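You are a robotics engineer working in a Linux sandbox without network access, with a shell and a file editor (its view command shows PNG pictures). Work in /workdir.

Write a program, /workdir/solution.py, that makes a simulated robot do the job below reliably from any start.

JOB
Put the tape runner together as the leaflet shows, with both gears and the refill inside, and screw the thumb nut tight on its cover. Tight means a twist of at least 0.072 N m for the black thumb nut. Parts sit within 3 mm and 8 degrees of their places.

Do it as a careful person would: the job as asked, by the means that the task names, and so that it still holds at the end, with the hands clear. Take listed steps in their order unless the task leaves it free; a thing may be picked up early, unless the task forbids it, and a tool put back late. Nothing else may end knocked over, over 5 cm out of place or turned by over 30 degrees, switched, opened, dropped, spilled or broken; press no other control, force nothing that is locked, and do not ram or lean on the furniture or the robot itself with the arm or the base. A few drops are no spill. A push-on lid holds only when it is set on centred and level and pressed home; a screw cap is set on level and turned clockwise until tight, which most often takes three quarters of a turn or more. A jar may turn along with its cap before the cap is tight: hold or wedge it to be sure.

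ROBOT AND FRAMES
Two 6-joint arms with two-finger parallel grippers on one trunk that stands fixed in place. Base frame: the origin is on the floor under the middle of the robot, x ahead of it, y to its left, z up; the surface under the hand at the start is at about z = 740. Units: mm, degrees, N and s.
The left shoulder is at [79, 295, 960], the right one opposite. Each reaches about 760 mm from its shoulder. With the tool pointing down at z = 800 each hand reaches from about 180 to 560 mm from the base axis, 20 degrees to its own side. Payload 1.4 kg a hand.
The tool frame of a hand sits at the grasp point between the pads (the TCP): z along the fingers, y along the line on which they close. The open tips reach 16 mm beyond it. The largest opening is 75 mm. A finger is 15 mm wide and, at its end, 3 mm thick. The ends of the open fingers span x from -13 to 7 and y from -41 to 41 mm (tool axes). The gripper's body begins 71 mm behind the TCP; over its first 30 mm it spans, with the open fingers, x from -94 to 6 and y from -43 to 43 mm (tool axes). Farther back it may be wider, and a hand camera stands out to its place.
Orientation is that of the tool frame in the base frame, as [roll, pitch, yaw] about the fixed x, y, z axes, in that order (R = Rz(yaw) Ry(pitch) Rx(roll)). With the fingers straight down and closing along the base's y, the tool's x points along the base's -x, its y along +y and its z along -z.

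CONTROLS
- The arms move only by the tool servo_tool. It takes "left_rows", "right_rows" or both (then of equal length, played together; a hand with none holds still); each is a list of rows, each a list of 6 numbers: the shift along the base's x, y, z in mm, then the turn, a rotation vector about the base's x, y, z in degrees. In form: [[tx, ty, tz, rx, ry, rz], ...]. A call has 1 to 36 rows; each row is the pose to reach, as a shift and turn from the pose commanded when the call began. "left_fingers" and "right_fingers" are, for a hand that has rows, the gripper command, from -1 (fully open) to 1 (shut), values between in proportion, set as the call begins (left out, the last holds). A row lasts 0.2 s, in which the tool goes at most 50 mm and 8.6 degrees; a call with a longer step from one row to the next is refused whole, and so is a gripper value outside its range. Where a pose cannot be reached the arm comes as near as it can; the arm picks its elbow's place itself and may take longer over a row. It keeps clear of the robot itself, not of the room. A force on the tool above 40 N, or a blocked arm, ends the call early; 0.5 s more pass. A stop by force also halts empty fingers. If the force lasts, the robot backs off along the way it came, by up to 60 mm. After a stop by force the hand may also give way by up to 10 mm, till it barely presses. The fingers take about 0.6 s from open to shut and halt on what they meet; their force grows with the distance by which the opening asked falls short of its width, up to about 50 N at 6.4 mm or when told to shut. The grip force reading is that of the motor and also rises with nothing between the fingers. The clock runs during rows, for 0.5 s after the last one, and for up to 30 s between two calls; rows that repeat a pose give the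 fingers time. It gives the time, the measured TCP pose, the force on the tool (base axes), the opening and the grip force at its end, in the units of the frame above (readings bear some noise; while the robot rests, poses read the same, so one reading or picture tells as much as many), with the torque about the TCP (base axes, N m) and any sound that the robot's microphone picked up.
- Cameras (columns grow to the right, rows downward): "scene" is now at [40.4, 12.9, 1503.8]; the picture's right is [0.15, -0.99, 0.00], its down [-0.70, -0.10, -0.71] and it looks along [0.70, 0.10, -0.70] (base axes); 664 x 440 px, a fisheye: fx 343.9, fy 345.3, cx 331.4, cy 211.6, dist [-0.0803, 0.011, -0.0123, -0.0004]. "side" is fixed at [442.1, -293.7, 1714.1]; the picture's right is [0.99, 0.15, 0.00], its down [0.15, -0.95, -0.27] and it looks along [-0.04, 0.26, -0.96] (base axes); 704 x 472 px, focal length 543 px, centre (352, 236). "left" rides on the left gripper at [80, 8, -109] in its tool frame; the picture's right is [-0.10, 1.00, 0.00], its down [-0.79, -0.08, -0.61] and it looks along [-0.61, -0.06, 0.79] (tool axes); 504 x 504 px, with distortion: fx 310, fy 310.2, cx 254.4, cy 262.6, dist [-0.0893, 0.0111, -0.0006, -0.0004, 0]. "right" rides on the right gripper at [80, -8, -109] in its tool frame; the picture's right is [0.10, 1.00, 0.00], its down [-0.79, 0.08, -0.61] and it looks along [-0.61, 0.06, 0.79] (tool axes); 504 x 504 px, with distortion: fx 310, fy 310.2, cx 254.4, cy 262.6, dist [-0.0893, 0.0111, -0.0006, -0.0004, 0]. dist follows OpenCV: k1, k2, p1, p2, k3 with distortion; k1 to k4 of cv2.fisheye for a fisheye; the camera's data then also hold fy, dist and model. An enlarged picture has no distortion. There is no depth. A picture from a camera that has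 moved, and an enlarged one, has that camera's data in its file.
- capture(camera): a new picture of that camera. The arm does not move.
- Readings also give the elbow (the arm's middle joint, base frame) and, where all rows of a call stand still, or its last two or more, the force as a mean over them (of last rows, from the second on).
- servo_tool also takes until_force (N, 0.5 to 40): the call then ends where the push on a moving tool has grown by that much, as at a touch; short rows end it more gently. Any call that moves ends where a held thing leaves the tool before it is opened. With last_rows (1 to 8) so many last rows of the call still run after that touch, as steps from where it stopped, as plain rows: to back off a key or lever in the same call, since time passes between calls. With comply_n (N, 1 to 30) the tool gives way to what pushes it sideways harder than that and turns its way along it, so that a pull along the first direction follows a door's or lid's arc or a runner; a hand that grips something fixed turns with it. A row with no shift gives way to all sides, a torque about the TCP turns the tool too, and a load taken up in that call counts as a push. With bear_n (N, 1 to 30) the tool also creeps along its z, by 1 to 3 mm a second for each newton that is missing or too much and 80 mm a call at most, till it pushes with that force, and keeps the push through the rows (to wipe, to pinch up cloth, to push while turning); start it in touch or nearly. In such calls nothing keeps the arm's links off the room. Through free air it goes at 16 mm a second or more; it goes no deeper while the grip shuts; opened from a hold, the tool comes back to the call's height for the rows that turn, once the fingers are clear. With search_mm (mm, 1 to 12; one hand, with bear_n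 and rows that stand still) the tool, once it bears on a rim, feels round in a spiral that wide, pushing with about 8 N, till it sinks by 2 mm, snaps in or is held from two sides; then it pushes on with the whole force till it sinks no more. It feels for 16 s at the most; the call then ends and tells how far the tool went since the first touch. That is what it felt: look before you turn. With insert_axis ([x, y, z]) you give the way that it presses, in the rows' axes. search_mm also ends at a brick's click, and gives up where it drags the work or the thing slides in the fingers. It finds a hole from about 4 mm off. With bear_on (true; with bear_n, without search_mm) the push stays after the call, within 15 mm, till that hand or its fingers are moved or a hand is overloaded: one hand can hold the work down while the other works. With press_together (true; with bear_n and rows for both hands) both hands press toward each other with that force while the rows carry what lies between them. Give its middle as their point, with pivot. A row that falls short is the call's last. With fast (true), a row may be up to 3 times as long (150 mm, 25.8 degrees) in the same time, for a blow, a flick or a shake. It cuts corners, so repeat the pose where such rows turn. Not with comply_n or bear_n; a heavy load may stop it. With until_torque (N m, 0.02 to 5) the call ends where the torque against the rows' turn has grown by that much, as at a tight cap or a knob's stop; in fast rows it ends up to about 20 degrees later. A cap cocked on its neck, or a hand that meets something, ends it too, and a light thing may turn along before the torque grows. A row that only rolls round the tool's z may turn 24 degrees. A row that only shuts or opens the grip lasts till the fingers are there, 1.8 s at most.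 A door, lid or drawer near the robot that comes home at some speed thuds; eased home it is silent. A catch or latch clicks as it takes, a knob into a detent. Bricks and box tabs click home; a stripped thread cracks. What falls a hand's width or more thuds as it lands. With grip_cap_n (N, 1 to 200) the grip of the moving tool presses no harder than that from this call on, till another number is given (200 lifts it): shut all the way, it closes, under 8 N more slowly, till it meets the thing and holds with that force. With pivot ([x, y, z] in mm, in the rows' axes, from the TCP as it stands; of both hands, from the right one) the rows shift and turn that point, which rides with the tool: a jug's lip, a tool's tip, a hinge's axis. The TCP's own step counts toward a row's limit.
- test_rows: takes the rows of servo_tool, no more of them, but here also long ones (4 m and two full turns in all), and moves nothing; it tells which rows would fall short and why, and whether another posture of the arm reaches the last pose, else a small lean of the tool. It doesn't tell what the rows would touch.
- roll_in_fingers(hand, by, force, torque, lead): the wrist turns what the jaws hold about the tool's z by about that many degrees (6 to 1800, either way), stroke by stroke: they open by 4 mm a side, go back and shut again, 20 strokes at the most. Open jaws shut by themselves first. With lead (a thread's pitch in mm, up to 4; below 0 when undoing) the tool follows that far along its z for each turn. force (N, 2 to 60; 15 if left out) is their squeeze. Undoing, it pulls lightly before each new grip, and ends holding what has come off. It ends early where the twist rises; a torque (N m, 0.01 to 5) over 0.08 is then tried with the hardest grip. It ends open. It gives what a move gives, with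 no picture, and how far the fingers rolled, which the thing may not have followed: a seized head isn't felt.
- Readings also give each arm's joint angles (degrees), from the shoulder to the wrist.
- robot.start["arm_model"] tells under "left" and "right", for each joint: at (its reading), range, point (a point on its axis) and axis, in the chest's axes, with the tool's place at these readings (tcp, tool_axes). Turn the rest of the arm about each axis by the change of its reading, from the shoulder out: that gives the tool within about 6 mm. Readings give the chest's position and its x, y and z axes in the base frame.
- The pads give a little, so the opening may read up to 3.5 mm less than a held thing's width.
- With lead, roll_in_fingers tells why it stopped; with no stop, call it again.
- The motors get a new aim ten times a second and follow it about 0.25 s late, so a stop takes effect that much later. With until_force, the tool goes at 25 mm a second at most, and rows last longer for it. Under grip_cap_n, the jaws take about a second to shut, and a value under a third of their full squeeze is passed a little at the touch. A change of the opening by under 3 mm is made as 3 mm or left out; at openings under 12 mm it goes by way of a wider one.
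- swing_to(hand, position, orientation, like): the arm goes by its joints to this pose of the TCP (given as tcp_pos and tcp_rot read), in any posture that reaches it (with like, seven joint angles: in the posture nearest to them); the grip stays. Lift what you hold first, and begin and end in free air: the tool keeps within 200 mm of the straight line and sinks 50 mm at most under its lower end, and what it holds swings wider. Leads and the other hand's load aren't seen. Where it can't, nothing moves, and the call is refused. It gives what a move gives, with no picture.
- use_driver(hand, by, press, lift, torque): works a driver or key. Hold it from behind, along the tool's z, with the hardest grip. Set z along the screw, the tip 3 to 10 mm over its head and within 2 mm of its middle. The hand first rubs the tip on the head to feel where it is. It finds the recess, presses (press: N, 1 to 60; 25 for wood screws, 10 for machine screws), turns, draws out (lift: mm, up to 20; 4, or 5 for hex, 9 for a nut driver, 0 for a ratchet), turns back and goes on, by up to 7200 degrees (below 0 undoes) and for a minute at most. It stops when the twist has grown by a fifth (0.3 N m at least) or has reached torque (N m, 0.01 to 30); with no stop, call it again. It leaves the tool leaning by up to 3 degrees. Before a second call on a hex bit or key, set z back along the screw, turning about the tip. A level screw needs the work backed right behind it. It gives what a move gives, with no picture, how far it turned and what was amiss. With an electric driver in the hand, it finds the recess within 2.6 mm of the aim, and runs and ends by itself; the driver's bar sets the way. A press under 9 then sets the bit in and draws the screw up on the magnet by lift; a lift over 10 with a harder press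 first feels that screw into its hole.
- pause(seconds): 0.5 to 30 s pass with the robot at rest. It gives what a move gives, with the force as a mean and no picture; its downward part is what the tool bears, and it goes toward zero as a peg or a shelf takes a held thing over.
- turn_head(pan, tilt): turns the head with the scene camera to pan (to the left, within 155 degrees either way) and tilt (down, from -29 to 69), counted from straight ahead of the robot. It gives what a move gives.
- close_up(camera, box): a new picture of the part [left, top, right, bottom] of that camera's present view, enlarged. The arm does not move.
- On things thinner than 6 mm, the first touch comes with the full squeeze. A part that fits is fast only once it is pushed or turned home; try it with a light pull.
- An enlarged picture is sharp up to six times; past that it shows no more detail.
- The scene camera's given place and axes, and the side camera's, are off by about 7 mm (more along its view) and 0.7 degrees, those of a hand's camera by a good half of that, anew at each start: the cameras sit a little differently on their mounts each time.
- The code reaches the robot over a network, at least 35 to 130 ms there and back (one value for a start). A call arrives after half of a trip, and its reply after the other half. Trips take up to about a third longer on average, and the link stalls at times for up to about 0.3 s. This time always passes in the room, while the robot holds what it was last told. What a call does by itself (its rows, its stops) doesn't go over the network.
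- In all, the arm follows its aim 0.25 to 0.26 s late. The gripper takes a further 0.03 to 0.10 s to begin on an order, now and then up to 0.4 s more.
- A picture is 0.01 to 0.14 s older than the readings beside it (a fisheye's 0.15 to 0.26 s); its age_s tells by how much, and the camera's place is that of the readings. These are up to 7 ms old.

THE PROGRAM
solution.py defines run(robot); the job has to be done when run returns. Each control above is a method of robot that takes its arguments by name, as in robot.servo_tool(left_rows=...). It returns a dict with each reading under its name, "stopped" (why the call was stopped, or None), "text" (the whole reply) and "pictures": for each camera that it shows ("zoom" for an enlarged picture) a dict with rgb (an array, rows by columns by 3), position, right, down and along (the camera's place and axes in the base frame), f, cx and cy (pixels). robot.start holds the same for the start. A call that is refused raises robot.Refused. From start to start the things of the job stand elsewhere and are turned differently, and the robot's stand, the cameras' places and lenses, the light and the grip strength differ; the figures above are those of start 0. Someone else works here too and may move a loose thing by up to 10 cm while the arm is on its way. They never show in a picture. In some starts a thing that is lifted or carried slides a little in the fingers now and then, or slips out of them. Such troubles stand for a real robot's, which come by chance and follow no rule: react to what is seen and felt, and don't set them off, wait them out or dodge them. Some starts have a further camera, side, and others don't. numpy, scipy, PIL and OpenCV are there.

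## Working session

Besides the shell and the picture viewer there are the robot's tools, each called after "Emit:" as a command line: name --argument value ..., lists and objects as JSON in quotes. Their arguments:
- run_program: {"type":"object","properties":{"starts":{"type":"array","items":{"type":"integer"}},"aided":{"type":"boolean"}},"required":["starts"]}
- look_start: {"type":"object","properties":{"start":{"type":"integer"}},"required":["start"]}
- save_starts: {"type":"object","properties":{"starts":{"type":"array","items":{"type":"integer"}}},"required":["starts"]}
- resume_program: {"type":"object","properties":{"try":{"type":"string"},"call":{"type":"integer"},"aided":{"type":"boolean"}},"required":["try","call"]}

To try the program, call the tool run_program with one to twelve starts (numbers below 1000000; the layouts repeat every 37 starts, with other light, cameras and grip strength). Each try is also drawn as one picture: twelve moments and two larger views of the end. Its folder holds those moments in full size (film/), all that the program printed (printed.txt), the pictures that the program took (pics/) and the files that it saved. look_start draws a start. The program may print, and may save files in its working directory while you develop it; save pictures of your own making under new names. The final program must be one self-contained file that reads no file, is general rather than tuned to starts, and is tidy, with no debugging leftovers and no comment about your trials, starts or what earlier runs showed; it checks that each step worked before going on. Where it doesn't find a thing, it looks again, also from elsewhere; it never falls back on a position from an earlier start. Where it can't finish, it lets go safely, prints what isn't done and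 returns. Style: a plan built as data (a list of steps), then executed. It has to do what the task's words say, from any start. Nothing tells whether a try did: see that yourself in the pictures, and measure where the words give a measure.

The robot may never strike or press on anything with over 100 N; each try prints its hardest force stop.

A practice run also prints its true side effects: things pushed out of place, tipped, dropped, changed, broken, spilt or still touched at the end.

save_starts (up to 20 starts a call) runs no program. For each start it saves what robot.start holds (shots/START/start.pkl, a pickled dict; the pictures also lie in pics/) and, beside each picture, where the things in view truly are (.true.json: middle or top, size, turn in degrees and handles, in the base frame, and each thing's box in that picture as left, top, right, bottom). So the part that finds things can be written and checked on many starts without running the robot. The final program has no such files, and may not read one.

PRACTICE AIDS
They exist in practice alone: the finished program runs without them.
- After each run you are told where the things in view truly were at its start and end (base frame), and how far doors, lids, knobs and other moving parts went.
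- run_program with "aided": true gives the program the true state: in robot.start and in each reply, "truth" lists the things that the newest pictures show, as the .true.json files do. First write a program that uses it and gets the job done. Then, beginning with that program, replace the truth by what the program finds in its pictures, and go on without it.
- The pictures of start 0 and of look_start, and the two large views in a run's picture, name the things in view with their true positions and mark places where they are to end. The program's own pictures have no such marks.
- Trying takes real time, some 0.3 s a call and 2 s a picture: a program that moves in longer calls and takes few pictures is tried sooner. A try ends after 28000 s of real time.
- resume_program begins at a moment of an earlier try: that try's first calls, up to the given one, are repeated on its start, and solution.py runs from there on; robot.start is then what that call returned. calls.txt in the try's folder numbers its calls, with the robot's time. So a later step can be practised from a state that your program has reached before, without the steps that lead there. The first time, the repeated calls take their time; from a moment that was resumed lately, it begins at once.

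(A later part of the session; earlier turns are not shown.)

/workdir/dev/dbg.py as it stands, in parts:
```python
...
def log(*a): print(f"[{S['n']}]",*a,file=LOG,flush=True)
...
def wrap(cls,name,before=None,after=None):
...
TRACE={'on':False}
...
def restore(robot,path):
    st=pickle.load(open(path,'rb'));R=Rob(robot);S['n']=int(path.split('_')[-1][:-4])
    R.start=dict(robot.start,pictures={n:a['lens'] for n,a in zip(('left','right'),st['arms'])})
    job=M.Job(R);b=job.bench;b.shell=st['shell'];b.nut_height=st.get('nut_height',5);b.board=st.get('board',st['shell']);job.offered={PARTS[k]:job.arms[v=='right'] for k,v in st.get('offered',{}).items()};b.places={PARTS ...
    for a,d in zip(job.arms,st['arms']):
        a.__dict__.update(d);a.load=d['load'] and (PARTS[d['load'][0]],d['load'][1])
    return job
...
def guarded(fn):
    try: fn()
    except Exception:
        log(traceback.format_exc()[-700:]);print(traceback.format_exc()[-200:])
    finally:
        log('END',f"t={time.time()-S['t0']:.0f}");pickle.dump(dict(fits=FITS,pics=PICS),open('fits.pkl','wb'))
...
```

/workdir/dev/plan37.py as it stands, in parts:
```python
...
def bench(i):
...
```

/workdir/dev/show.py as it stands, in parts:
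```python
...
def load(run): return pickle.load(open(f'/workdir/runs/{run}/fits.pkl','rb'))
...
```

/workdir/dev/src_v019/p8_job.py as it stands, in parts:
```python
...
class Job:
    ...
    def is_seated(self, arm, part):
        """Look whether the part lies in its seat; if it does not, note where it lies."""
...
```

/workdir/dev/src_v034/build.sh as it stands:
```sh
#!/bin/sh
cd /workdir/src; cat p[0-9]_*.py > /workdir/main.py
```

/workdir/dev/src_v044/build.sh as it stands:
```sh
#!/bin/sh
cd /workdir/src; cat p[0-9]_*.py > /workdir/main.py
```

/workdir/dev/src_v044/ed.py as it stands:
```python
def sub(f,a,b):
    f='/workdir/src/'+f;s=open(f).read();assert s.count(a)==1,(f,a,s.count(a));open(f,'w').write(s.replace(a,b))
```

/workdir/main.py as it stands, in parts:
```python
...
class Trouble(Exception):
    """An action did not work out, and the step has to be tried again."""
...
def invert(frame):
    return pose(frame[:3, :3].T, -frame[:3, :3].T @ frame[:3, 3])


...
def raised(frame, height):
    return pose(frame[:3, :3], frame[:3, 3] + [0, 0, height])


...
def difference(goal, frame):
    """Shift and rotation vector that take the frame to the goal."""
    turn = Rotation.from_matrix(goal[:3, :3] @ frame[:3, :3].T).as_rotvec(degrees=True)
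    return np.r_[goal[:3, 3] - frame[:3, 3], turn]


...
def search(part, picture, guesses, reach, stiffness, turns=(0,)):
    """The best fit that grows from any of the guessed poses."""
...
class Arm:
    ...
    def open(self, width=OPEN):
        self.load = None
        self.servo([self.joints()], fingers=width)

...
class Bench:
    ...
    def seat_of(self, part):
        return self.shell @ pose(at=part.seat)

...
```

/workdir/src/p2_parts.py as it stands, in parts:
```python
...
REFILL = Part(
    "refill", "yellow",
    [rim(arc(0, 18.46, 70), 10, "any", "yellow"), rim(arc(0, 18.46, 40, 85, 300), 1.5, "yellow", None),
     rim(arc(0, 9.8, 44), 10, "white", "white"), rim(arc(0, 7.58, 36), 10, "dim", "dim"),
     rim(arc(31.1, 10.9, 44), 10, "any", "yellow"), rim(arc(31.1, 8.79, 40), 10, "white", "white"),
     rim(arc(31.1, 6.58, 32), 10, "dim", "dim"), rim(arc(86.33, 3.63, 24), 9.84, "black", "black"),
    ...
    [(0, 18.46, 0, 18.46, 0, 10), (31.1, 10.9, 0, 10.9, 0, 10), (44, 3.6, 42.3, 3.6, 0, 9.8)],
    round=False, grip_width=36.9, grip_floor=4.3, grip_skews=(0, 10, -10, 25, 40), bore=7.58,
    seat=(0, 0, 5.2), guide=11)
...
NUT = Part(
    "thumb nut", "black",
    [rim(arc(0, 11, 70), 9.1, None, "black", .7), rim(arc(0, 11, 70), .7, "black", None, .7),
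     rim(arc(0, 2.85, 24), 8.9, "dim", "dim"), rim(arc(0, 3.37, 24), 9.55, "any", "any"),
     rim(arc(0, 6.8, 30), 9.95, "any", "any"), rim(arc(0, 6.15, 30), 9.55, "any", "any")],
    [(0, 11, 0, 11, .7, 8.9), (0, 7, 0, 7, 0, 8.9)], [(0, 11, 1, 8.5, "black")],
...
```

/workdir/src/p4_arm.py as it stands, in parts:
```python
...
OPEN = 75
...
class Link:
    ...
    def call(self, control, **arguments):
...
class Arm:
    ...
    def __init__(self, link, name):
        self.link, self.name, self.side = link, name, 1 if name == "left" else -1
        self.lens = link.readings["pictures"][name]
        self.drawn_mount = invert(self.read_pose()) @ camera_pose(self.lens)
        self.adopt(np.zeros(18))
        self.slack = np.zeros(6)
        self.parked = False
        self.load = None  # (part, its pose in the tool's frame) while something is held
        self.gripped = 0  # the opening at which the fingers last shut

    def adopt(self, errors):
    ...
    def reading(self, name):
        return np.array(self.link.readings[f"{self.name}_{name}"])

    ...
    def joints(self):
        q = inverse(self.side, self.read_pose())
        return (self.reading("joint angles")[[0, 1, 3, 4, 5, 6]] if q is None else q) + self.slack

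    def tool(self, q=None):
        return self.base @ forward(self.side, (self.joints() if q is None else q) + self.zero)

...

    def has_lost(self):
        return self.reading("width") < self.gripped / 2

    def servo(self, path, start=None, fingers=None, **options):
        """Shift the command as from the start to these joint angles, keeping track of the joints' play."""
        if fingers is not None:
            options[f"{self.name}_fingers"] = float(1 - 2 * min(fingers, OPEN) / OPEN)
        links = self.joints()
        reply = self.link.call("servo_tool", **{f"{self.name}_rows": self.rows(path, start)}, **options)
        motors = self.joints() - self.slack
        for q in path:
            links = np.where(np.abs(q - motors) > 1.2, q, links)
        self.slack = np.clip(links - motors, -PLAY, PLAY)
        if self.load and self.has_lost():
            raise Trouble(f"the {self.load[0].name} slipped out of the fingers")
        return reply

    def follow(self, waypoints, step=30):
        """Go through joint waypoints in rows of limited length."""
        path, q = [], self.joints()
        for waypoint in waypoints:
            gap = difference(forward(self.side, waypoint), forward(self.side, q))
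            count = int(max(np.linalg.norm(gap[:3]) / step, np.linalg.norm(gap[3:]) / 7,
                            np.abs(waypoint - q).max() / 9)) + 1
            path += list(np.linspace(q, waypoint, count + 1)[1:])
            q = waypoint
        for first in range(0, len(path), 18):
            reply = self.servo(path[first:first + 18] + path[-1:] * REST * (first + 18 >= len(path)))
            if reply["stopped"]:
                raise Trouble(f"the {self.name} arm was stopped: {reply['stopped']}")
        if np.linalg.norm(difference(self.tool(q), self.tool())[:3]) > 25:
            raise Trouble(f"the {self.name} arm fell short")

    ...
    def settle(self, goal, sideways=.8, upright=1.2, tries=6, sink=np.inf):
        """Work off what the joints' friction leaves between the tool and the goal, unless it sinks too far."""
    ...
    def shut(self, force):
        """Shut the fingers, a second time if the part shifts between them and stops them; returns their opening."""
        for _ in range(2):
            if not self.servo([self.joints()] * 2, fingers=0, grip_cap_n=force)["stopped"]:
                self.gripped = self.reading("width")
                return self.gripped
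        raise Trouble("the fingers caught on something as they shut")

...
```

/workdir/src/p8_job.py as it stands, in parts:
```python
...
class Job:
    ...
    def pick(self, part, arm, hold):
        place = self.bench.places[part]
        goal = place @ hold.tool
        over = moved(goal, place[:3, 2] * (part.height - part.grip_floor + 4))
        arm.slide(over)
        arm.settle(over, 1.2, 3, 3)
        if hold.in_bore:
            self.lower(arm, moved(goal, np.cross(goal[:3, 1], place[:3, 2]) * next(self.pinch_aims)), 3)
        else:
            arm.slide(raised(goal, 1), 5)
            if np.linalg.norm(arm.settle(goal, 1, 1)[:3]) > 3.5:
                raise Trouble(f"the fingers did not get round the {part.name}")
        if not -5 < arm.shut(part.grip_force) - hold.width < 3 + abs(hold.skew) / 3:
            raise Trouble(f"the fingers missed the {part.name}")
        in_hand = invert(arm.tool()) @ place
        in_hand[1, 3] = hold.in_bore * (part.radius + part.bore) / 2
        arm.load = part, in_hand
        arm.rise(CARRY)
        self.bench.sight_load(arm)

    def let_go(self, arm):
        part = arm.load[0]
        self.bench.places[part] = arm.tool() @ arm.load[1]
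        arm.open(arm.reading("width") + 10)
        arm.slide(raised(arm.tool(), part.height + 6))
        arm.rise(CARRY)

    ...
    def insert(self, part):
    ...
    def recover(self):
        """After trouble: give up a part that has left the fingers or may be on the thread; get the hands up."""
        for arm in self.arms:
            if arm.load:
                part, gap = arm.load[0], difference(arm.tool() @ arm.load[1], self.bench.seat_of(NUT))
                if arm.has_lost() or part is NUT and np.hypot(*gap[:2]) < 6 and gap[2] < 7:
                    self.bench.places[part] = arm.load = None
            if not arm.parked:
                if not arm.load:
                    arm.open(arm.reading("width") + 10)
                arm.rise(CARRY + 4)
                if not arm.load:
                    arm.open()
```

View /workdir/runs/059_start61/film.png

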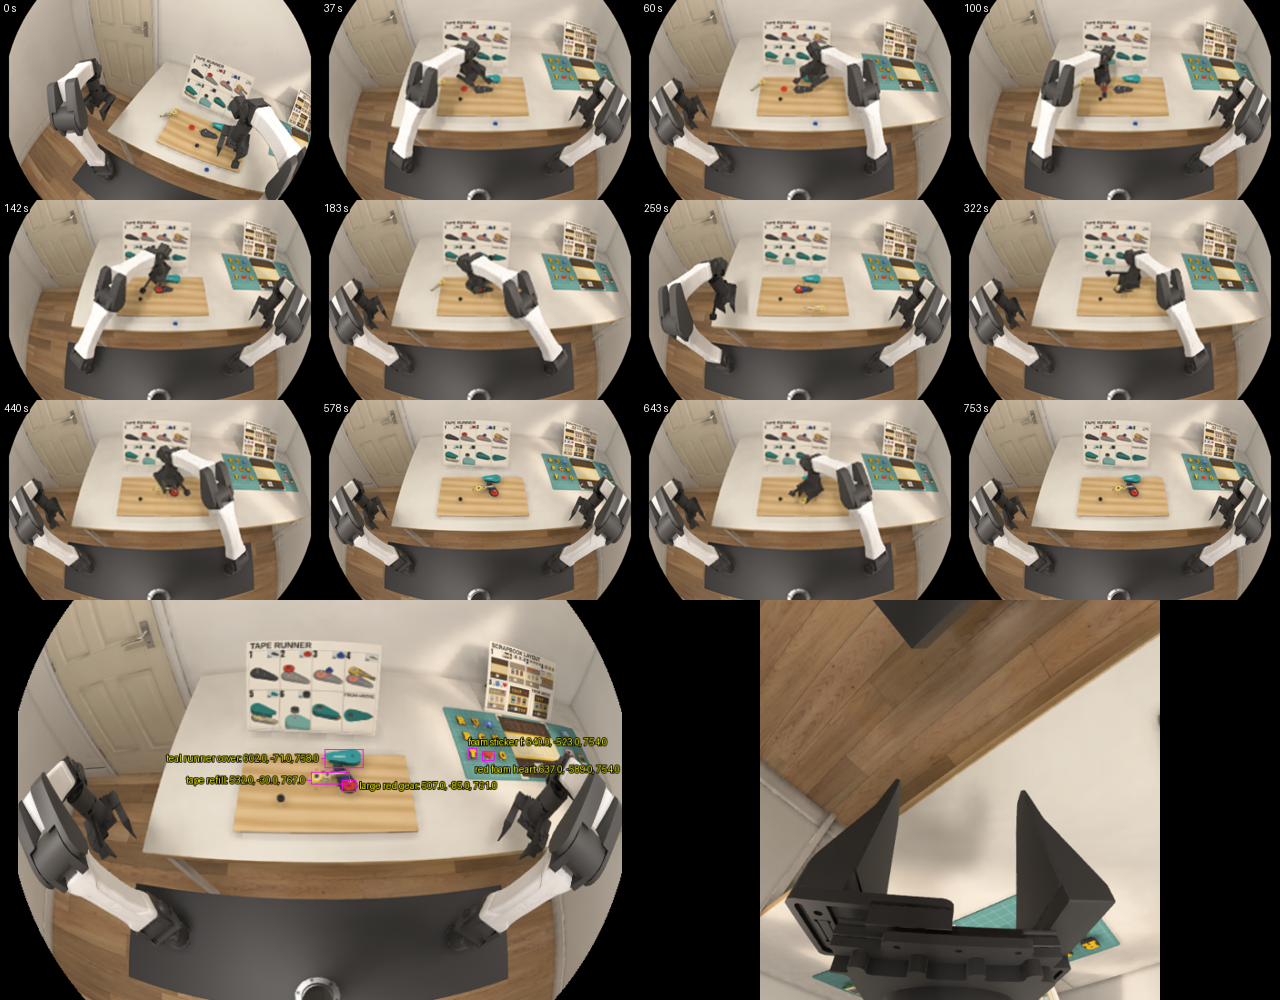

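```bash
cd /workdir; sed -n '/\[224\] lower/,/\[249\] TROUBLE/p' runs/059_start61/dbg.txt | cut -c1-170; awk '$1>=240 && $1<=253' runs/059_start61/calls.txt | cut -c1-330; python3 dev/show.py 059_start61 223 224 248 249
```

```text
[224] lower ['right'] t=337
[225]     nudge [ 0.8 -0.4 -3.9 -0.2 -0.3 -0.1] -> [-0.9  0.4 17.2  0.2  0.4  0.1] [-12.2  -4.7   0. ]
[226]     nudge [ 0.8 -0.4 -1.9 -0.2 -0.4 -0.1] -> [ 0.3 -0.7 13.5 -0.2  0.1  0. ] [-4.1 -1.1 -0.3]
[227]     nudge [-0.2  0.6  1.3  0.2 -0.  -0. ] -> [ 0.7 -0.4 14.  -0.2 -0.   0. ] [ 4.5  1.7 -0.7]
[228]     nudge [-0.6  0.4  0.8  0.2  0.  -0. ] -> [-1.9 -1.1 11.1 -0.1  0.5  0.1] [ 7.   3.4 -1.1]
[229]     nudge [ 1.7  0.9  3.3  0.1 -0.4 -0.1] -> [-1.3 -0.7 12.8  0.   0.1  0.1] [-3.1 -0.6 -0.7]
[230]     nudge [ 1.1  0.6  1.9 -0.  -0.1 -0.1] -> [ 2.6  1.1 20.1  0.4 -0.7  0. ] [-5.6 -3.   0.1]
[231]     nudge [-2.2 -0.9 -4.4 -0.4  0.6 -0. ] -> [ 2.2  0.8 19.2  0.3 -0.6  0. ] [11.8  4.6 -2. ]
[232]     nudge [-1.9 -0.6 -3.6 -0.3  0.5 -0. ] -> [-0.8 -0.8 14.4 -0.1  0.3  0. ] [-10.1  -3.9   0.6]
[232]   settle [ 0.8  0.8  0.6  0.1 -0.3 -0. ]
[233]     nudge [ 0.4  0.4 -3.   0.1 -0.2 -0. ] -> [ 0.2 -0.4 12.8 -0.1  0.2 -0.2] [7.5 3.2 0.5]
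[234]     nudge [-0.1  0.2 -3.   0.  -0.1  0.1] -> [-1.5 -1.3  7.2 -0.2  0.4 -0.3] [ 1.8  1.1 -1.1]
[235]     nudge [ 0.2  0.2 -3.   0.  -0.1  0. ] -> [ 0.4 -0.5  6.3 -0.  -0.  -0.2] [ 6.3  2.9 -1.4]
[236]     nudge [-0.1  0.1 -3.   0.   0.   0. ] -> [ 0.9 -0.3  4.9  0.  -0.1 -0.2] [1.5 0.7 0.9]
[237]     nudge [-0.1  0.  -3.  -0.   0.   0. ] -> [ 0.3 -0.6  2.5 -0.  -0.  -0.2] [ 1.  -0.2  0.1]
[238]     nudge [-0.   0.1 -3.   0.   0.   0. ] -> [ 0.3 -0.6  0.1  0.  -0.1 -0.2] [5.9 1.8 0.9]
[239]     nudge [-0.   0.1 -3.  -0.   0.   0. ] -> [ 0.  -0.8 -0.9 -0.  -0.1 -0.2] [ 0.5 -0.1  1.8]
[240]     nudge [-0.   0.1 -3.   0.   0.   0. ] -> [ 0.2 -0.7 -1.1  0.  -0.1 -0.2] [-2.  -0.9  2.7]
[241]     nudge [0.  0.  5.8 0.  0.  0. ] -> [ 0.3 -0.6 -0.7 -0.  -0.1 -0.2] [-8.6 -3.1  2.7]
[241]   lower -> True
[241] let_go ['right'] t=367
[248]   sight_shell shell q=0.10 [530.4   6.2 749. ] yaw -90.6 tilt 0.0 | true mid-est [-19.1 -33.3  41.5] yaw 18.0 tilt 22
[248]   sight_shell shell q=0.09 [530.4   6.1 749. ] yaw -90.7 tilt 0.0 | true mid-est [-19.1 -33.2  41.5] yaw 18.0 tilt 22
[249]   is_seated refill q=0.03 [531.1   6.6 754.3] yaw -91.0 tilt 0.0 | true mid-est [-11.5 -22.8  44.7] yaw 18.0 tilt 22
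[249]   is_seated refill q=0.09 [531.3   4.5 752.1] yaw -91.2 tilt 2.7 | true mid-est [-11.5 -20.5  48.5] yaw 18.0 tilt 22
[249]   SEATED refill False
[249] TROUBLE the refill is not in its place
240 314.1 s servo_tool
241 314.9 s servo_tool
242 320.4 s servo_tool
243 322.2 s servo_tool
244 324.3 s servo_tool
245 329.9 s servo_tool
246 329.9 s test_rows
247 334.7 s servo_tool
248 334.7 s close_up
249 335.0 s close_up
250 340.8 s servo_tool
251 342.4 s servo_tool
252 347.3 s servo_tool
253 348.1 s servo_tool
```

View /workdir/v/f.png

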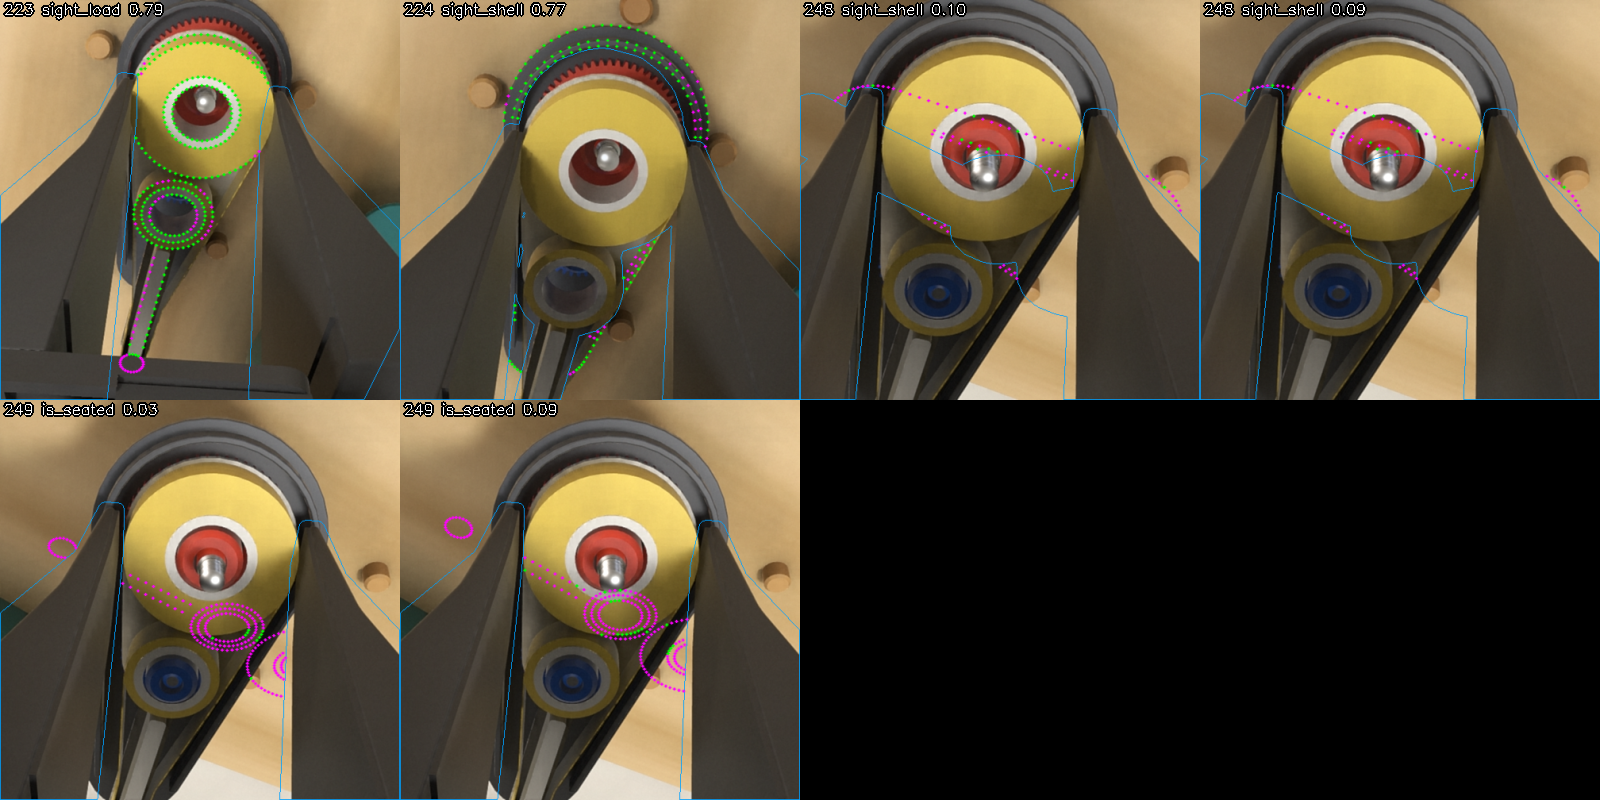

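```bash
cd /workdir; cat > dev/tips.py <<'E'
import glob,re,sys,numpy as np
for d in sorted(glob.glob('runs/04[5-9]*')+glob.glob('runs/05[9]*')+glob.glob('runs/06*')+glob.glob('runs/034*')):
    try: L=open(d+'/dbg.txt').read().split('\n')
    except: continue
    T={int(l.split()[0]):float(l.split()[1]) for l in open(d+'/calls.txt') if l[0].isdigit()}
    last=None;out=[];gap=None
    for i,l in enumerate(L):
        if 'in hand' in l:
            v=[float(x) for x in re.findall(r'-?\d+\.\d*',l.split('in hand')[1])];part=re.search(r'sight_load (\S+)',L[i-1]).group(1);last=(part,v)
        if 'nudge' in l: gap=[float(x) for x in re.findall(r'-?\d+\.\d*',l.split('->')[1])]
        if 'let_go' in l and 'lower ->' in L[i-1] and last:
            n=int(l[1:l.index(']')]);p,v=last;ux=np.radians(v[3]);up=np.array([ux,0,-np.sqrt(1-ux*ux)])
            h=min(up@(np.array([x,0,16])-v[:3]) for x in(-4.5,7))
            out.append(f"{p[:3]} {h:4.1f} l{v[3]:3.0f} g{gap[2]:4.1f} {T.get(n+1,0)-T.get(n,0):3.1f}s")
    if out: print(d[5:].ljust(13),' | '.join(o for o in out if o[:3] in('ref','red','blu')))
E
python3 dev/tips.py
```

```text
034_start0    red  7.1 l -0 g-0.5 0.8s | blu  7.5 l-19 g-0.9 1.0s | ref  4.5 l -0 g 0.0 1.0s
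034_start14   red  7.7 l  0 g 1.1 1.5s | blu  6.3 l 15 g 0.1 1.1s | ref  4.2 l-10 g-0.3 1.1s
034_start17   red  5.7 l -0 g-0.7 1.4s | blu  6.8 l-10 g 1.1 1.9s | ref  4.4 l -0 g-0.7 1.0s
034_start22   red  5.1 l -0 g-0.6 0.8s | blu  8.5 l -0 g-0.4 1.0s | ref  2.6 l -0 g-0.3 1.0s
034_start25   red  5.7 l-20 g-0.8 1.0s | blu  6.2 l-20 g-0.2 0.9s
034_start3    red  4.8 l 13 g 0.1 0.9s | blu  7.3 l-20 g 0.2 0.9s | ref  6.0 l-17 g-0.0 0.8s
034_start5    red  7.3 l -0 g 2.2 1.1s | blu  6.3 l 13 g-1.3 1.0s | ref  2.1 l  0 g-1.3 1.0s
034_start9    red  6.0 l -1 g-1.4 1.0s
049_start149  red  5.3 l -0 g-0.3 0.9s | blu  8.0 l  0 g-0.2 0.8s | ref  3.8 l -3 g-1.2 1.5s
049_start151  red  6.5 l 14 g 0.2 1.0s | blu  9.5 l-20 g-0.9 0.9s | ref  2.8 l-19 g-0.9 1.0s
049_start155  red  6.0 l -1 g 0.4 1.4s | blu  6.7 l -1 g-0.5 1.4s | ref  3.4 l  0 g 0.1 1.0s
049_start158  red  5.8 l 14 g 0.5 1.6s | blu  5.0 l-20 g-1.0 0.9s | ref  2.7 l-20 g-1.5 1.4s
049_start166  red  6.8 l -0 g-0.8 1.4s | blu  5.0 l 13 g 0.7 1.3s | ref  4.3 l-10 g-0.8 1.3s
049_start167  red  5.0 l-20 g-0.4 1.0s | blu  6.5 l 14 g-1.2 1.0s | ref  2.0 l-28 g 3.6 1.0s
049_start173  red  9.5 l-20 g-0.9 0.8s | blu  5.0 l-19 g 0.3 1.1s | ref  1.8 l 14 g 0.2 1.2s
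049_start182  red  5.9 l -1 g-0.2 1.0s | blu  6.8 l-19 g-0.6 1.0s | ref  4.9 l -7 g 0.1 1.0s
059_start57   red  7.2 l -1 g 0.9 0.9s | blu  5.3 l -0 g 0.0 1.0s | ref  4.0 l -0 g-0.7 0.9s
059_start58   red  8.9 l -1 g-0.5 1.0s | blu  7.7 l-28 g-1.0 0.9s | ref  2.9 l 14 g-0.1 0.8s
059_start60   red  6.3 l -0 g 0.4 0.8s | blu  6.2 l-29 g-0.6 1.4s | ref  2.1 l  0 g 0.5 1.0s
059_start61   red  6.3 l-19 g 0.2 1.4s | blu  5.9 l 13 g-0.6 0.7s | ref  2.8 l 14 g-0.7 5.5s | ref  2.0 l 14 g 1.4 1.0s | ref  2.1 l-28 g 1.4 0.9s | ref  4.1 l-27 g-1.8 0.9s | ref  3.0 l 14 g-1.9 1.0s | ref  4.0 l-28 g-0.4 0.9s
059_start63   red  4.7 l -4 g-0.3 1.0s | blu  6.2 l-10 g-0.3 1.5s | ref  2.7 l-20 g-0.6 1.3s
059_start64   red  6.4 l  0 g-0.8 1.5s | blu  6.2 l -0 g 3.1 1.2s | ref  3.1 l-10 g-0.3 1.0s
059_start65   red  5.1 l -1 g 0.6 1.0s | blu  7.8 l  1 g 1.2 1.0s | ref  2.4 l -0 g-1.0 5.6s
059_start66   red  5.3 l -0 g-0.5 1.1s | blu  7.2 l -0 g-0.5 1.1s | ref  2.1 l -1 g 0.0 1.1s
```

```bash
cd /workdir; grep -n -B14 -A12 "TROUBLE the fingers slid" runs/059_start57/dbg.txt | sed 's/| true mid-est/| T/; s/  */ /g' | cut -c1-170; echo; for s in 64 65; do echo == $s; grep -B4 -A1 "TROUBLE.*\(slipped\|left the tool\)" runs/059_start$s/dbg.txt | grep -v nudge | sed 's/| true mid-est/| T/; s/  */ /g' | cut -c1-150; done; grep -h "NUT h" runs/059*/dbg.txt | awk '{print $NF}' | sort | uniq -c
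```

```text
507-[648] twist 0.060 at 28 [ 0.1 -0.2 0.3] 20.6 [-2.6 1.6 6.4]
508-[649] twist 0.120 at 57 [-0.1 0.4 -0. ] 20.6 [-5.7 6.1 7.3]
509-[650] twist 0.070 at 85 [-0.3 0.5 -0.2] 20.6 [-2.2 1.7 6.7]
510-[651] twist 0.120 at 113 [0.7 0.4 0.1] 20.6 [ 1.2 -1.5 6.5]
511-[652] twist 0.130 at 142 [ 0.7 0.1 -0.1] 20.6 [ 0.5 -0.4 7.3]
512-[653] twist 0.090 at 170 [1.4 0.4 0. ] 20.6 [-4.2 2.8 6.4]
513-[656] sight_shell cover q=0.91 [419.1 -5.4 751.4] yaw -90.3 tilt 0.0 | T [11. 8.3 -0.2] yaw -91.0 tilt 0
514-[657] NUT h=0.5 q=0.36 ([431.0, 2.0, 774.0], 46.0, 0) ([430.0, -25.0, 760.0], -91.0, 0)
515-[659] settle [ 0. -0.6 -0.1 -0.2 0. 0.1]
516-[659] HOLD l50/10
517-[660] shut 21.1
518-[662] twist 0.130 at 28 [1.2 0.3 0.2] 21.1 [-1.6 0.8 4.5]
519-[663] twist 0.180 at 57 [ 4.4 0. -0.4] 19.6 [-2.2 2.5 4.6]
520-[664] twist -0.020 at 85 [ 9.8 -5.1 -1.1] 15.0 [-5.7 3.9 3.8]
521:[664] TROUBLE the fingers slid off the thumb nut
522-[664] recover [] t=1865
523-[666] TROUBLE the left arm fell short
524-[666] follow gap [12. -8.1 21.1 -2.1 -2.7 0.1] [ 1.2 -1.4 -0.8]
525-[666] tighten ['thumb nut'] t=1880
526-[666] run_down [] t=1880
527-[666] SCREW left 180 lean 10
528-[668] twist 0.100 at 28 [0.4 1. 1.6] 24.7 [ 6.2 -5.6 0.4]
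529-[669] twist 0.100 at 57 [3.7 0.8 7.1] 24.7 [ 5.6 -5.3 1. ]
530-[670] twist 0.040 at 85 [-0.6 -0.4 2.2] 24.7 [-0.5 0.1 0. ]
531-[671] twist 0.120 at 113 [ 0.7 -0.6 1.4] 24.7 [ 5.4 -4.9 0.1]
532-[672] twist 0.100 at 142 [ 1. -0.1 -0.8] 24.7 [-6.5 5.9 -0.8]
533-[673] twist -0.030 at 170 [-0.2 -1. -0.9] 24.7 [ 9.2 -5.7 -0.4]

== 64
[296] in hand [ 0.7 -0.2 20.8] up [-3.4 -0. ] x 1.0
[296] line_up ['left'] t=458
[298] sight_shell shell q=0.78 [474.6 109.3 748.9] yaw -90.0 tilt 0.0 | T [ 5.4 -6.4 -0.4] yaw -90.0 tilt 0
[299] STOP stopped in row 4 (left hand): the held thing left the tool; the commanded pose is now the measured one
[299] TROUBLE the left arm was stopped: stopped in row 4 (left hand): the held thing left the tool; the commanded pose is now the measured one
[299] follow gap [10.7 3. -3.3 0.2 0.7 0.4] [-8.1 4.6 0.1]
[299] recover [] t=466
[299] insert ['cover'] t=466
[299] fetch ['cover'] t=466
[299] lay_down ['left'] t=466
[300] TROUBLE the cover slipped out of the fingers
[300] follow gap [ 1.5 -1.2 0.8 -0.2 -0.2 0.3] [ 1.5 -1.5 -0.4]
== 65
[250] settle [-0.6 0.3 -0.5 -0. 0.2 0.1]
[250] HOLD r-101/0
[251] shut 53.6
[252] STOP stopped in row 5 (right hand): the held thing left the tool; the commanded pose is now the measured one
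[252] TROUBLE the right arm was stopped: stopped in row 5 (right hand): the held thing left the tool; the commanded pose is now the measured one
[252] follow gap [ 2.2 -2.8 3.5 0.2 -0.5 -0.2] [-1.8 0.3 -0.5]
[252] recover [] t=429
[253] TROUBLE the cover slipped out of the fingers
[253] follow gap [ 1.6 -0.1 2.8 -0. -0.1 0. ] [-1.5 -0.6 -1.2]
[253] insert ['cover'] t=430
[253] fetch ['cover'] t=430
[253] lay_down ['right'] t=430
[254] TROUBLE the cover slipped out of the fingers
[254] follow gap [-77.9 167. -4.8 0. 0. 108.9] [-6. -3.2 1.3]
    112 0)
      2 4)
```

```bash
cd /workdir/src; python3 - <<'E'
from ed import sub
sub('p2_parts.py','grip_floor=4.3','grip_floor=5.4')
sub('p4_arm.py','''    def has_lost(self):
        return self.reading("width") < self.gripped / 2

''','')
sub('p4_arm.py','''        if self.load and self.has_lost():
            raise Trouble(f"the {self.load[0].name} slipped out of the fingers")
''','''        if self.load and reply["stopped"]:
            self.link.call("pause", seconds=1.5)
        if self.load and self.reading("width") < self.gripped / 2:
            part, self.load = self.load[0], None
            raise Trouble(f"the {part.name} slipped out of the fingers")
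''')
sub('p4_arm.py','self.tool())[:3]) > 25:','self.tool())[:3]) > 35:')
sub('p4_arm.py','''        self.load = None
        self.servo([self.joints()], fingers=width)
''','''        """Open the fingers; false if something is in their way."""
        self.load = None
        self.servo([self.joints()], fingers=width)
        return self.reading("width") > min(width, OPEN) - 3
''')
sub('p8_job.py','''        arm.load = part, in_hand
''','''        arm.load, self.bench.places[part] = (part, in_hand), None
''')
sub('p8_job.py','''        part = arm.load[0]
        self.bench.places[part] = arm.tool() @ arm.load[1]
        arm.open(arm.reading("width") + 10)
''','''        """Release the held part and get the fingers out; if their tips are inside the shell's lip, lift it first."""
        part, opening = arm.load[0], arm.reading("width") + 10
        self.bench.places[part] = arm.tool() @ arm.load[1]
        for _ in range(3):
            if arm.open(opening) or part is not REFILL:
                break
            arm.shut(part.grip_force)
            arm.settle(raised(arm.tool(), 3), 2, .8)
''')
sub('p8_job.py','''        """After trouble: give up a part that has left the fingers or may be on the thread; get the hands up."""
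        for arm in self.arms:
            if arm.load:
                part, gap = arm.load[0], difference(arm.tool() @ arm.load[1], self.bench.seat_of(NUT))
                if arm.has_lost() or part is NUT and np.hypot(*gap[:2]) < 6 and gap[2] < 7:
                    self.bench.places[part] = arm.load = None
''','''        """After trouble: let go of a nut that may be on the thread, and get the hands up."""
        for arm in self.arms:
            if arm.load and arm.load[0] is NUT:
                gap = difference(arm.tool() @ arm.load[1], self.bench.seat_of(NUT))
                if np.hypot(*gap[:2]) < 6 and gap[2] < 7:
                    arm.load = None
''')
E
sh build.sh; cd ..; cat >> dev/dbg.py <<'E'
wrap(M.Arm,'open',after=lambda r,s,w=75:(r or log('  BLOCKED',w,s.reading('width')), abs(w-s.reading('width'))>1.5 and log('  open',w,s.reading('width'))))
E
ls runs/059_start61/state*; cat > solution.py <<'E'
import sys; sys.path.insert(0,'/workdir/dev')
from dbg import *
def run(robot):
    def go():
        job=restore(robot,'/workdir/runs/059_start61/state_165.pkl');S['n']=241;b=job.bench
        l,r=job.arms;l.parked=True;r.parked=False
        r.gripped=36.4;r.load=(M.REFILL,M.invert(r.tool())@b.seat_of(M.REFILL))
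        TRACE.update(on=True,goal=r.tool())
        job.let_go(r);TRACE['on']=False
        b.is_seated(r,M.REFILL,0)
    guarded(go)
E
```

```text
runs/059_start61/state_120.pkl
runs/059_start61/state_165.pkl
runs/059_start61/state_63.pkl
```

Emit:
resume_program --try "059_start61" --call 241 --aided true

```text
start 61: the program ran to its end; ended at 342 s after 16 calls; force stops 0; side effects: none; picture: runs/060_start61/film.png
truly, at the start (base frame, mm): large red gear middle [534.0, 88.0, 756.0], turned 144.0 degrees; small blue gear middle [327.0, -82.0, 747.0], turned -9.0 degrees; tape refill middle [559.0, 248.0, 752.0], turned 133.0 degrees; teal runner cover middle [602.0, -71.0, 758.0], turned 91.0 degrees; black thumb nut middle [434.0, 19.0, 754.0], turned 117.0 degrees; runner parts board middle [495.0, -20.0, 747.0], turned -90.0 degrees; grey runner shell middle [530.0, -24.0, 762.0], turned -90.0 degrees
truly, at the end (base frame, mm): large red gear middle [531.0, 1.0, 758.0], turned 105.0 degrees; small blue gear middle [531.0, -30.0, 758.0], turned 130.0 degrees; tape refill middle [531.0, -34.0, 760.0], turned -90.0 degrees; teal runner cover middle [602.0, -71.0, 758.0], turned 91.0 degrees; black thumb nut middle [464.0, 104.0, 754.0], turned 110.0 degrees; runner parts board middle [495.0, -20.0, 747.0], turned -90.0 degrees; grey runner shell middle [531.0, -27.0, 762.0], turned -91.0 degrees; tape runner leaflet middle [814.0, 22.0, 873.0], turned -94.0 degrees
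```

```bash
cd /workdir; cut -c1-200 runs/060_start61/dbg.txt; tail -14 runs/060_start61/calls.txt
```

```text
[241] let_go ['right'] t=236
[242]   BLOCKED 46.4 39.9
[242]   open 46.4 39.9
[242] HOLD r-81/14
[243]   shut 36.0
[244]     nudge [0.  0.  2.5 0.  0.  0. ] -> [-0.7  0.6 -1.4  0.3  0.2  0.3] [-3.2 -0.8  0.1]
[245]     nudge [ 0.7  0.3  3.1  0.1 -0.3 -0. ] -> [-0.3  0.8  1.5  0.3  0.3  0.2] [-7.  -2.7  0.1]
[245]   settle [ 0.5  0.2  0.8  0.2 -0.4 -0. ]
[246]   BLOCKED 46.4 40.2
[246]   open 46.4 40.2
[246] HOLD r-81/14
[247]   shut 36.4
[248]     nudge [0.  0.  2.5 0.  0.  0. ] -> [-0.8 -0.4  1.1  0.1 -0.   0.1] [-2.2 -0.2  0.1]
[249]     nudge [ 0.7  0.3  3.   0.1 -0.1 -0. ] -> [ 0.3  0.2  5.3  0.1 -0.1  0.1] [-1.9 -0.8  0. ]
[249]   settle [-0.4 -0.2 -0.7  0.  -0.  -0.1]
[256]   sight_shell shell q=0.89 [530.4   2.3 749. ] yaw -91.2 tilt 0.1 | true mid-est [ 1.2 -1.4 -0.5] yaw -91.0 tilt 0
[257]   is_seated refill q=0.98 [530.2   2.6 754.2] yaw -90.3 tilt 0.3 | true mid-est [ 0.9 -0.9  0.7] yaw -90.0 tilt 0
[257]   is_seated refill q=0.98 [530.3   2.8 754. ] yaw -90.2 tilt 0.5 | true mid-est [ 0.7 -1.   0.9] yaw -90.0 tilt 0
[257]   SEATED refill True
[257] END t=303
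244 322.3 s servo_tool
245 323.1 s servo_tool
246 328.6 s servo_tool
247 330.0 s servo_tool
248 330.7 s servo_tool
249 331.5 s servo_tool
250 332.4 s servo_tool
251 334.2 s servo_tool
252 335.9 s servo_tool
253 336.9 s servo_tool
254 336.9 s test_rows
255 341.7 s servo_tool
256 341.7 s close_up
257 341.9 s close_up
```

```bash
cd /workdir/src; python3 - <<'E'
from ed import sub
sub('p8_job.py','arm.settle(raised(arm.tool(), 3), 2, .8)','arm.settle(raised(arm.tool(), 4), 2, .8)')
E
sh build.sh; cd ..; cat > solution.py <<'E'
import sys; sys.path.insert(0,'/workdir/dev')
from dbg import *
E
```

```text
(no output)
```

Emit:
run_program --starts '[67,68,69,70,73,78,119,90]' --aided true

```text
start 67: the program ran to its end; ended at 775 s after 571 calls; force stops 0; side effects: none; picture: runs/061_start67/film.png
truly, at the start (base frame, mm): large red gear middle [305.0, -44.0, 756.0], turned -30.0 degrees; small blue gear middle [364.0, -293.0, 756.0], turned 8.0 degrees; tape refill middle [557.0, -62.0, 745.0], turned -91.0 degrees; teal runner cover middle [455.0, -312.0, 758.0], turned -117.0 degrees; black thumb nut middle [359.0, -27.0, 754.0], turned 98.0 degrees; runner parts board middle [395.0, -70.0, 747.0], turned -90.0 degrees; grey runner shell middle [430.0, -74.0, 762.0], turned -90.0 degrees
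truly, at the end (base frame, mm): large red gear middle [430.0, -45.0, 758.0], turned 1.0 degrees; small blue gear middle [429.0, -76.0, 758.0], turned 47.0 degrees; tape refill middle [428.0, -81.0, 760.0], turned -93.0 degrees; teal runner cover middle [430.0, -73.0, 760.0], turned -90.0 degrees; black thumb nut middle [430.0, -45.0, 774.0], turned -176.0 degrees; foam sticker f middle [540.0, -573.0, 754.0], turned -90.0 degrees; red foam heart middle [537.0, -639.0, 754.0], turned -90.0 degrees; foam sticker o middle [540.0, -705.0, 754.0], turned -90.0 degrees; foam sticker p middle [618.0, -573.0, 754.0], turned -90.0 degrees; runner parts board middle [395.0, -70.0, 747.0], turned -90.0 degrees; foam sticker c middle [618.0, -639.0, 754.0], turned -90.0 degrees
The tape runner is together and its thumb nut is tight.

start 68: the program ran to its end; ended at 855 s after 640 calls; force stops 0; side effects: none; picture: runs/061_start68/film.png
truly, at the start (base frame, mm): large red gear middle [418.0, -86.0, 756.0], turned 173.0 degrees; small blue gear middle [226.0, 48.0, 747.0], turned -179.0 degrees; tape refill middle [457.0, 261.0, 754.0], turned -95.0 degrees; teal runner cover middle [513.0, -99.0, 758.0], turned 88.0 degrees; black thumb nut middle [356.0, 26.0, 754.0], turned 84.0 degrees; runner parts board middle [395.0, 30.0, 747.0], turned -90.0 degrees; grey runner shell middle [430.0, 26.0, 762.0], turned -90.0 degrees; tape runner leaflet middle [726.0, -26.0, 873.0], turned -103.0 degrees
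truly, at the end (base frame, mm): large red gear middle [432.0, 52.0, 758.0], turned 140.0 degrees; small blue gear middle [431.0, 21.0, 758.0], turned -92.0 degrees; tape refill middle [431.0, 16.0, 760.0], turned -92.0 degrees; teal runner cover middle [431.0, 24.0, 760.0], turned -91.0 degrees; black thumb nut middle [431.0, 51.0, 775.0], turned -152.0 degrees; foam sticker f middle [540.0, -473.0, 754.0], turned -90.0 degrees; red foam heart middle [537.0, -539.0, 754.0], turned -90.0 degrees; foam sticker o middle [540.0, -605.0, 754.0], turned -90.0 degrees; foam sticker p middle [618.0, -473.0, 754.0], turned -90.0 degrees; foam sticker c middle [618.0, -539.0, 754.0], turned -90.0 degrees; foam sticker n middle [618.0, -605.0, 754.0], turned -90.0 degrees
Trying to put the cover on: the cover is not in its place.
Trying to start the thumb nut on the stud: the thumb nut is not where it was seen.
The tape runner is together and its thumb nut is tight.

start 69: the program ran to its end; ended at 980 s after 708 calls; force stops 0; side effects: none; picture: runs/061_start69/film.png
truly, at the start (base frame, mm): large red gear middle [402.0, 133.0, 756.0], turned 149.0 degrees; small blue gear middle [340.0, 93.0, 747.0], turned -48.0 degrees; tape refill middle [592.0, 274.0, 754.0], turned -106.0 degrees; teal runner cover middle [588.0, -125.0, 758.0], turned 123.0 degrees; black thumb nut middle [512.0, 166.0, 754.0], turned 79.0 degrees; runner parts board middle [495.0, 80.0, 747.0], turned -90.0 degrees; grey runner shell middle [530.0, 76.0, 762.0], turned -90.0 degrees
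truly, at the end (base frame, mm): large red gear middle [531.0, 102.0, 758.0], turned 23.0 degrees; small blue gear middle [530.0, 71.0, 758.0], turned -176.0 degrees; tape refill middle [529.0, 66.0, 760.0], turned -93.0 degrees; teal runner cover middle [531.0, 75.0, 760.0], turned -92.0 degrees; black thumb nut middle [531.0, 102.0, 774.0], turned 128.0 degrees; red foam heart middle [637.0, -489.0, 754.0], turned -90.0 degrees; foam sticker f middle [640.0, -423.0, 754.0], turned -90.0 degrees; foam sticker o middle [640.0, -555.0, 754.0], turned -90.0 degrees
Trying to put the refill over both hubs: the refill slipped out of the fingers.
Trying to put the cover on: the fingers did not get round the cover.
The tape runner is together and its thumb nut is tight.

start 70: the program ran to its end; ended at 812 s after 641 calls; force stops 0; side effects: none; picture: runs/061_start70/film.png
truly, at the start (base frame, mm): large red gear middle [351.0, 231.0, 756.0], turned 116.0 degrees; small blue gear middle [373.0, -19.0, 756.0], turned 14.0 degrees; tape refill middle [553.0, 151.0, 754.0], turned -99.0 degrees; teal runner cover middle [537.0, -3.0, 758.0], turned 139.0 degrees; black thumb nut middle [417.0, 125.0, 754.0], turned -84.0 degrees; runner parts board middle [445.0, 130.0, 747.0], turned -90.0 degrees; grey runner shell middle [480.0, 126.0, 762.0], turned -90.0 degrees
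truly, at the end (base frame, mm): large red gear middle [481.0, 150.0, 758.0], turned 91.0 degrees; small blue gear middle [480.0, 119.0, 758.0], turned -4.0 degrees; tape refill middle [480.0, 114.0, 760.0], turned -92.0 degrees; teal runner cover middle [481.0, 123.0, 760.0], turned -92.0 degrees; black thumb nut middle [482.0, 150.0, 774.0], turned -67.0 degrees; foam sticker o middle [590.0, -505.0, 754.0], turned -90.0 degrees; red foam heart middle [587.0, -439.0, 754.0], turned -90.0 degrees; foam sticker f middle [590.0, -373.0, 754.0], turned -90.0 degrees; runner parts board middle [445.0, 130.0, 747.0], turned -90.0 degrees; grey runner shell middle [481.0, 122.0, 762.0], turned -92.0 degrees
Trying to put the red gear on the tall stud: the red gear is not where it was seen.
Trying to put the cover on: the cover slipped out of the fingers.
The tape runner is together and its thumb nut is tight.

start 73: the program ran to its end; ended at 950 s after 685 calls; force stops 0; side effects: none; picture: runs/061_start73/film.png
truly, at the start (base frame, mm): large red gear middle [416.0, 231.0, 756.0], turned -135.0 degrees; small blue gear middle [376.0, -113.0, 756.0], turned 15.0 degrees; tape refill middle [600.0, 366.0, 754.0], turned 63.0 degrees; teal runner cover middle [609.0, -97.0, 758.0], turned 159.0 degrees; black thumb nut middle [491.0, 28.0, 754.0], turned -19.0 degrees; runner parts board middle [495.0, 130.0, 747.0], turned -90.0 degrees; grey runner shell middle [530.0, 126.0, 762.0], turned -90.0 degrees
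truly, at the end (base frame, mm): large red gear middle [531.0, 152.0, 758.0], turned -73.0 degrees; small blue gear middle [530.0, 121.0, 758.0], turned 43.0 degrees; tape refill middle [529.0, 117.0, 760.0], turned -93.0 degrees; teal runner cover middle [531.0, 125.0, 760.0], turned -92.0 degrees; black thumb nut middle [532.0, 152.0, 774.0], turned 105.0 degrees; red foam heart middle [637.0, -439.0, 754.0], turned -90.0 degrees; foam sticker o middle [640.0, -505.0, 754.0], turned -90.0 degrees; foam sticker f middle [640.0, -373.0, 754.0], turned -90.0 degrees
Trying to find the shell and calibrate the arms: the right arm could not be calibrated.
The tape runner is together and its thumb nut is tight.

start 78: the program ran to its end; ended at 911 s after 686 calls; force stops 0; side effects: none; picture: runs/061_start78/film.png
truly, at the start (base frame, mm): large red gear middle [416.0, 164.0, 756.0], turned -86.0 degrees; small blue gear middle [388.0, 13.0, 756.0], turned -145.0 degrees; tape refill middle [556.0, 297.0, 754.0], turned 114.0 degrees; teal runner cover middle [622.0, -13.0, 758.0], turned -110.0 degrees; black thumb nut middle [538.0, -35.0, 754.0], turned 10.0 degrees; runner parts board middle [495.0, 80.0, 747.0], turned -90.0 degrees; grey runner shell middle [530.0, 76.0, 762.0], turned -90.0 degrees
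truly, at the end (base frame, mm): large red gear middle [530.0, 104.0, 758.0], turned -15.0 degrees; small blue gear middle [530.0, 73.0, 758.0], turned 81.0 degrees; tape refill middle [529.0, 69.0, 760.0], turned -92.0 degrees; teal runner cover middle [530.0, 77.0, 760.0], turned -90.0 degrees; black thumb nut middle [530.0, 104.0, 774.0], turned 74.0 degrees; red foam heart middle [637.0, -489.0, 754.0], turned -90.0 degrees; foam sticker f middle [640.0, -423.0, 754.0], turned -90.0 degrees; foam sticker o middle [640.0, -555.0, 754.0], turned -90.0 degrees
Trying to put the cover on: the fingers missed the cover.
Trying to put the cover on: the fingers missed the cover.
The tape runner is together and its thumb nut is tight.

start 119: the program ran to its end; ended at 710 s after 507 calls; force stops 0; side effects: none; picture: runs/061_start119/film.png
truly, at the start (base frame, mm): large red gear middle [260.0, -14.0, 756.0], turned 30.0 degrees; small blue gear middle [229.0, -134.0, 756.0], turned -73.0 degrees; tape refill middle [437.0, 314.0, 754.0], turned -15.0 degrees; teal runner cover middle [459.0, -43.0, 758.0], turned -4.0 degrees; black thumb nut middle [306.0, 131.0, 754.0], turned 25.0 degrees; grey runner shell middle [380.0, 76.0, 762.0], turned -90.0 degrees; runner parts board middle [345.0, 80.0, 747.0], turned -90.0 degrees; tape runner leaflet middle [656.0, 149.0, 873.0], turned -90.0 degrees; foam sticker f middle [490.0, -423.0, 754.0], turned -90.0 degrees
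truly, at the end (base frame, mm): large red gear middle [382.0, 101.0, 758.0], turned -63.0 degrees; small blue gear middle [381.0, 69.0, 758.0], turned -176.0 degrees; tape refill middle [381.0, 66.0, 760.0], turned -93.0 degrees; teal runner cover middle [381.0, 73.0, 760.0], turned -91.0 degrees; black thumb nut middle [382.0, 101.0, 774.0], turned 98.0 degrees; red foam heart middle [487.0, -489.0, 754.0], turned -90.0 degrees; foam sticker f middle [490.0, -423.0, 754.0], turned -90.0 degrees; foam sticker o middle [490.0, -555.0, 754.0], turned -90.0 degrees; foam sticker c middle [568.0, -489.0, 754.0], turned -90.0 degrees; foam sticker p middle [568.0, -423.0, 754.0], turned -90.0 degrees; foam sticker n middle [568.0, -555.0, 754.0], turned -90.0 degrees; runner parts board middle [345.0, 80.0, 747.0], turned -90.0 degrees; grey runner shell middle [381.0, 73.0, 762.0], turned -92.0 degrees; foam sticker r middle [646.0, -423.0, 754.0], turned -90.0 degrees; foam sticker u middle [646.0, -489.0, 754.0], turned -90.0 degrees; blue foam flower middle [646.0, -555.0, 755.0], turned -90.0 degrees
The tape runner is together and its thumb nut is tight.

start 90: the program ran to its end; ended at 824 s after 601 calls; force stops 0; side effects: none; picture: runs/061_start90/film.png
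truly, at the start (base frame, mm): large red gear middle [306.0, 28.0, 756.0], turned -20.0 degrees; small blue gear middle [223.0, -104.0, 756.0], turned 63.0 degrees; tape refill middle [394.0, 209.0, 754.0], turned 153.0 degrees; teal runner cover middle [457.0, -55.0, 758.0], turned 98.0 degrees; black thumb nut middle [263.0, 130.0, 754.0], turned -49.0 degrees; grey runner shell middle [380.0, 76.0, 762.0], turned -90.0 degrees; runner parts board middle [345.0, 80.0, 747.0], turned -90.0 degrees; tape runner leaflet middle [651.0, 34.0, 873.0], turned -92.0 degrees; foam sticker f middle [490.0, -423.0, 754.0], turned -90.0 degrees
truly, at the end (base frame, mm): large red gear middle [382.0, 99.0, 759.0], turned -104.0 degrees; small blue gear middle [381.0, 68.0, 759.0], turned 161.0 degrees; tape refill middle [381.0, 64.0, 760.0], turned -94.0 degrees; teal runner cover middle [381.0, 72.0, 761.0], turned -91.0 degrees; black thumb nut middle [382.0, 99.0, 774.0], turned 13.0 degrees; red foam heart middle [487.0, -489.0, 754.0], turned -90.0 degrees; foam sticker f middle [490.0, -423.0, 754.0], turned -90.0 degrees; foam sticker o middle [490.0, -555.0, 754.0], turned -90.0 degrees; foam sticker c middle [568.0, -489.0, 754.0], turned -90.0 degrees; foam sticker p middle [568.0, -423.0, 754.0], turned -90.0 degrees; foam sticker n middle [568.0, -555.0, 754.0], turned -90.0 degrees; runner parts board middle [345.0, 80.0, 747.0], turned -90.0 degrees; foam sticker r middle [646.0, -423.0, 754.0], turned -90.0 degrees; foam sticker u middle [646.0, -489.0, 754.0], turned -90.0 degrees; grey runner shell middle [381.0, 71.0, 763.0], turned -92.0 degrees; blue foam flower middle [646.0, -555.0, 755.0], turned -90.0 degrees
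Trying to put the red gear on the tall stud: the red gear is not where it was seen.
Trying to put the cover on: the cover is not in its place.
The tape runner is together and its thumb nut is tight.
```

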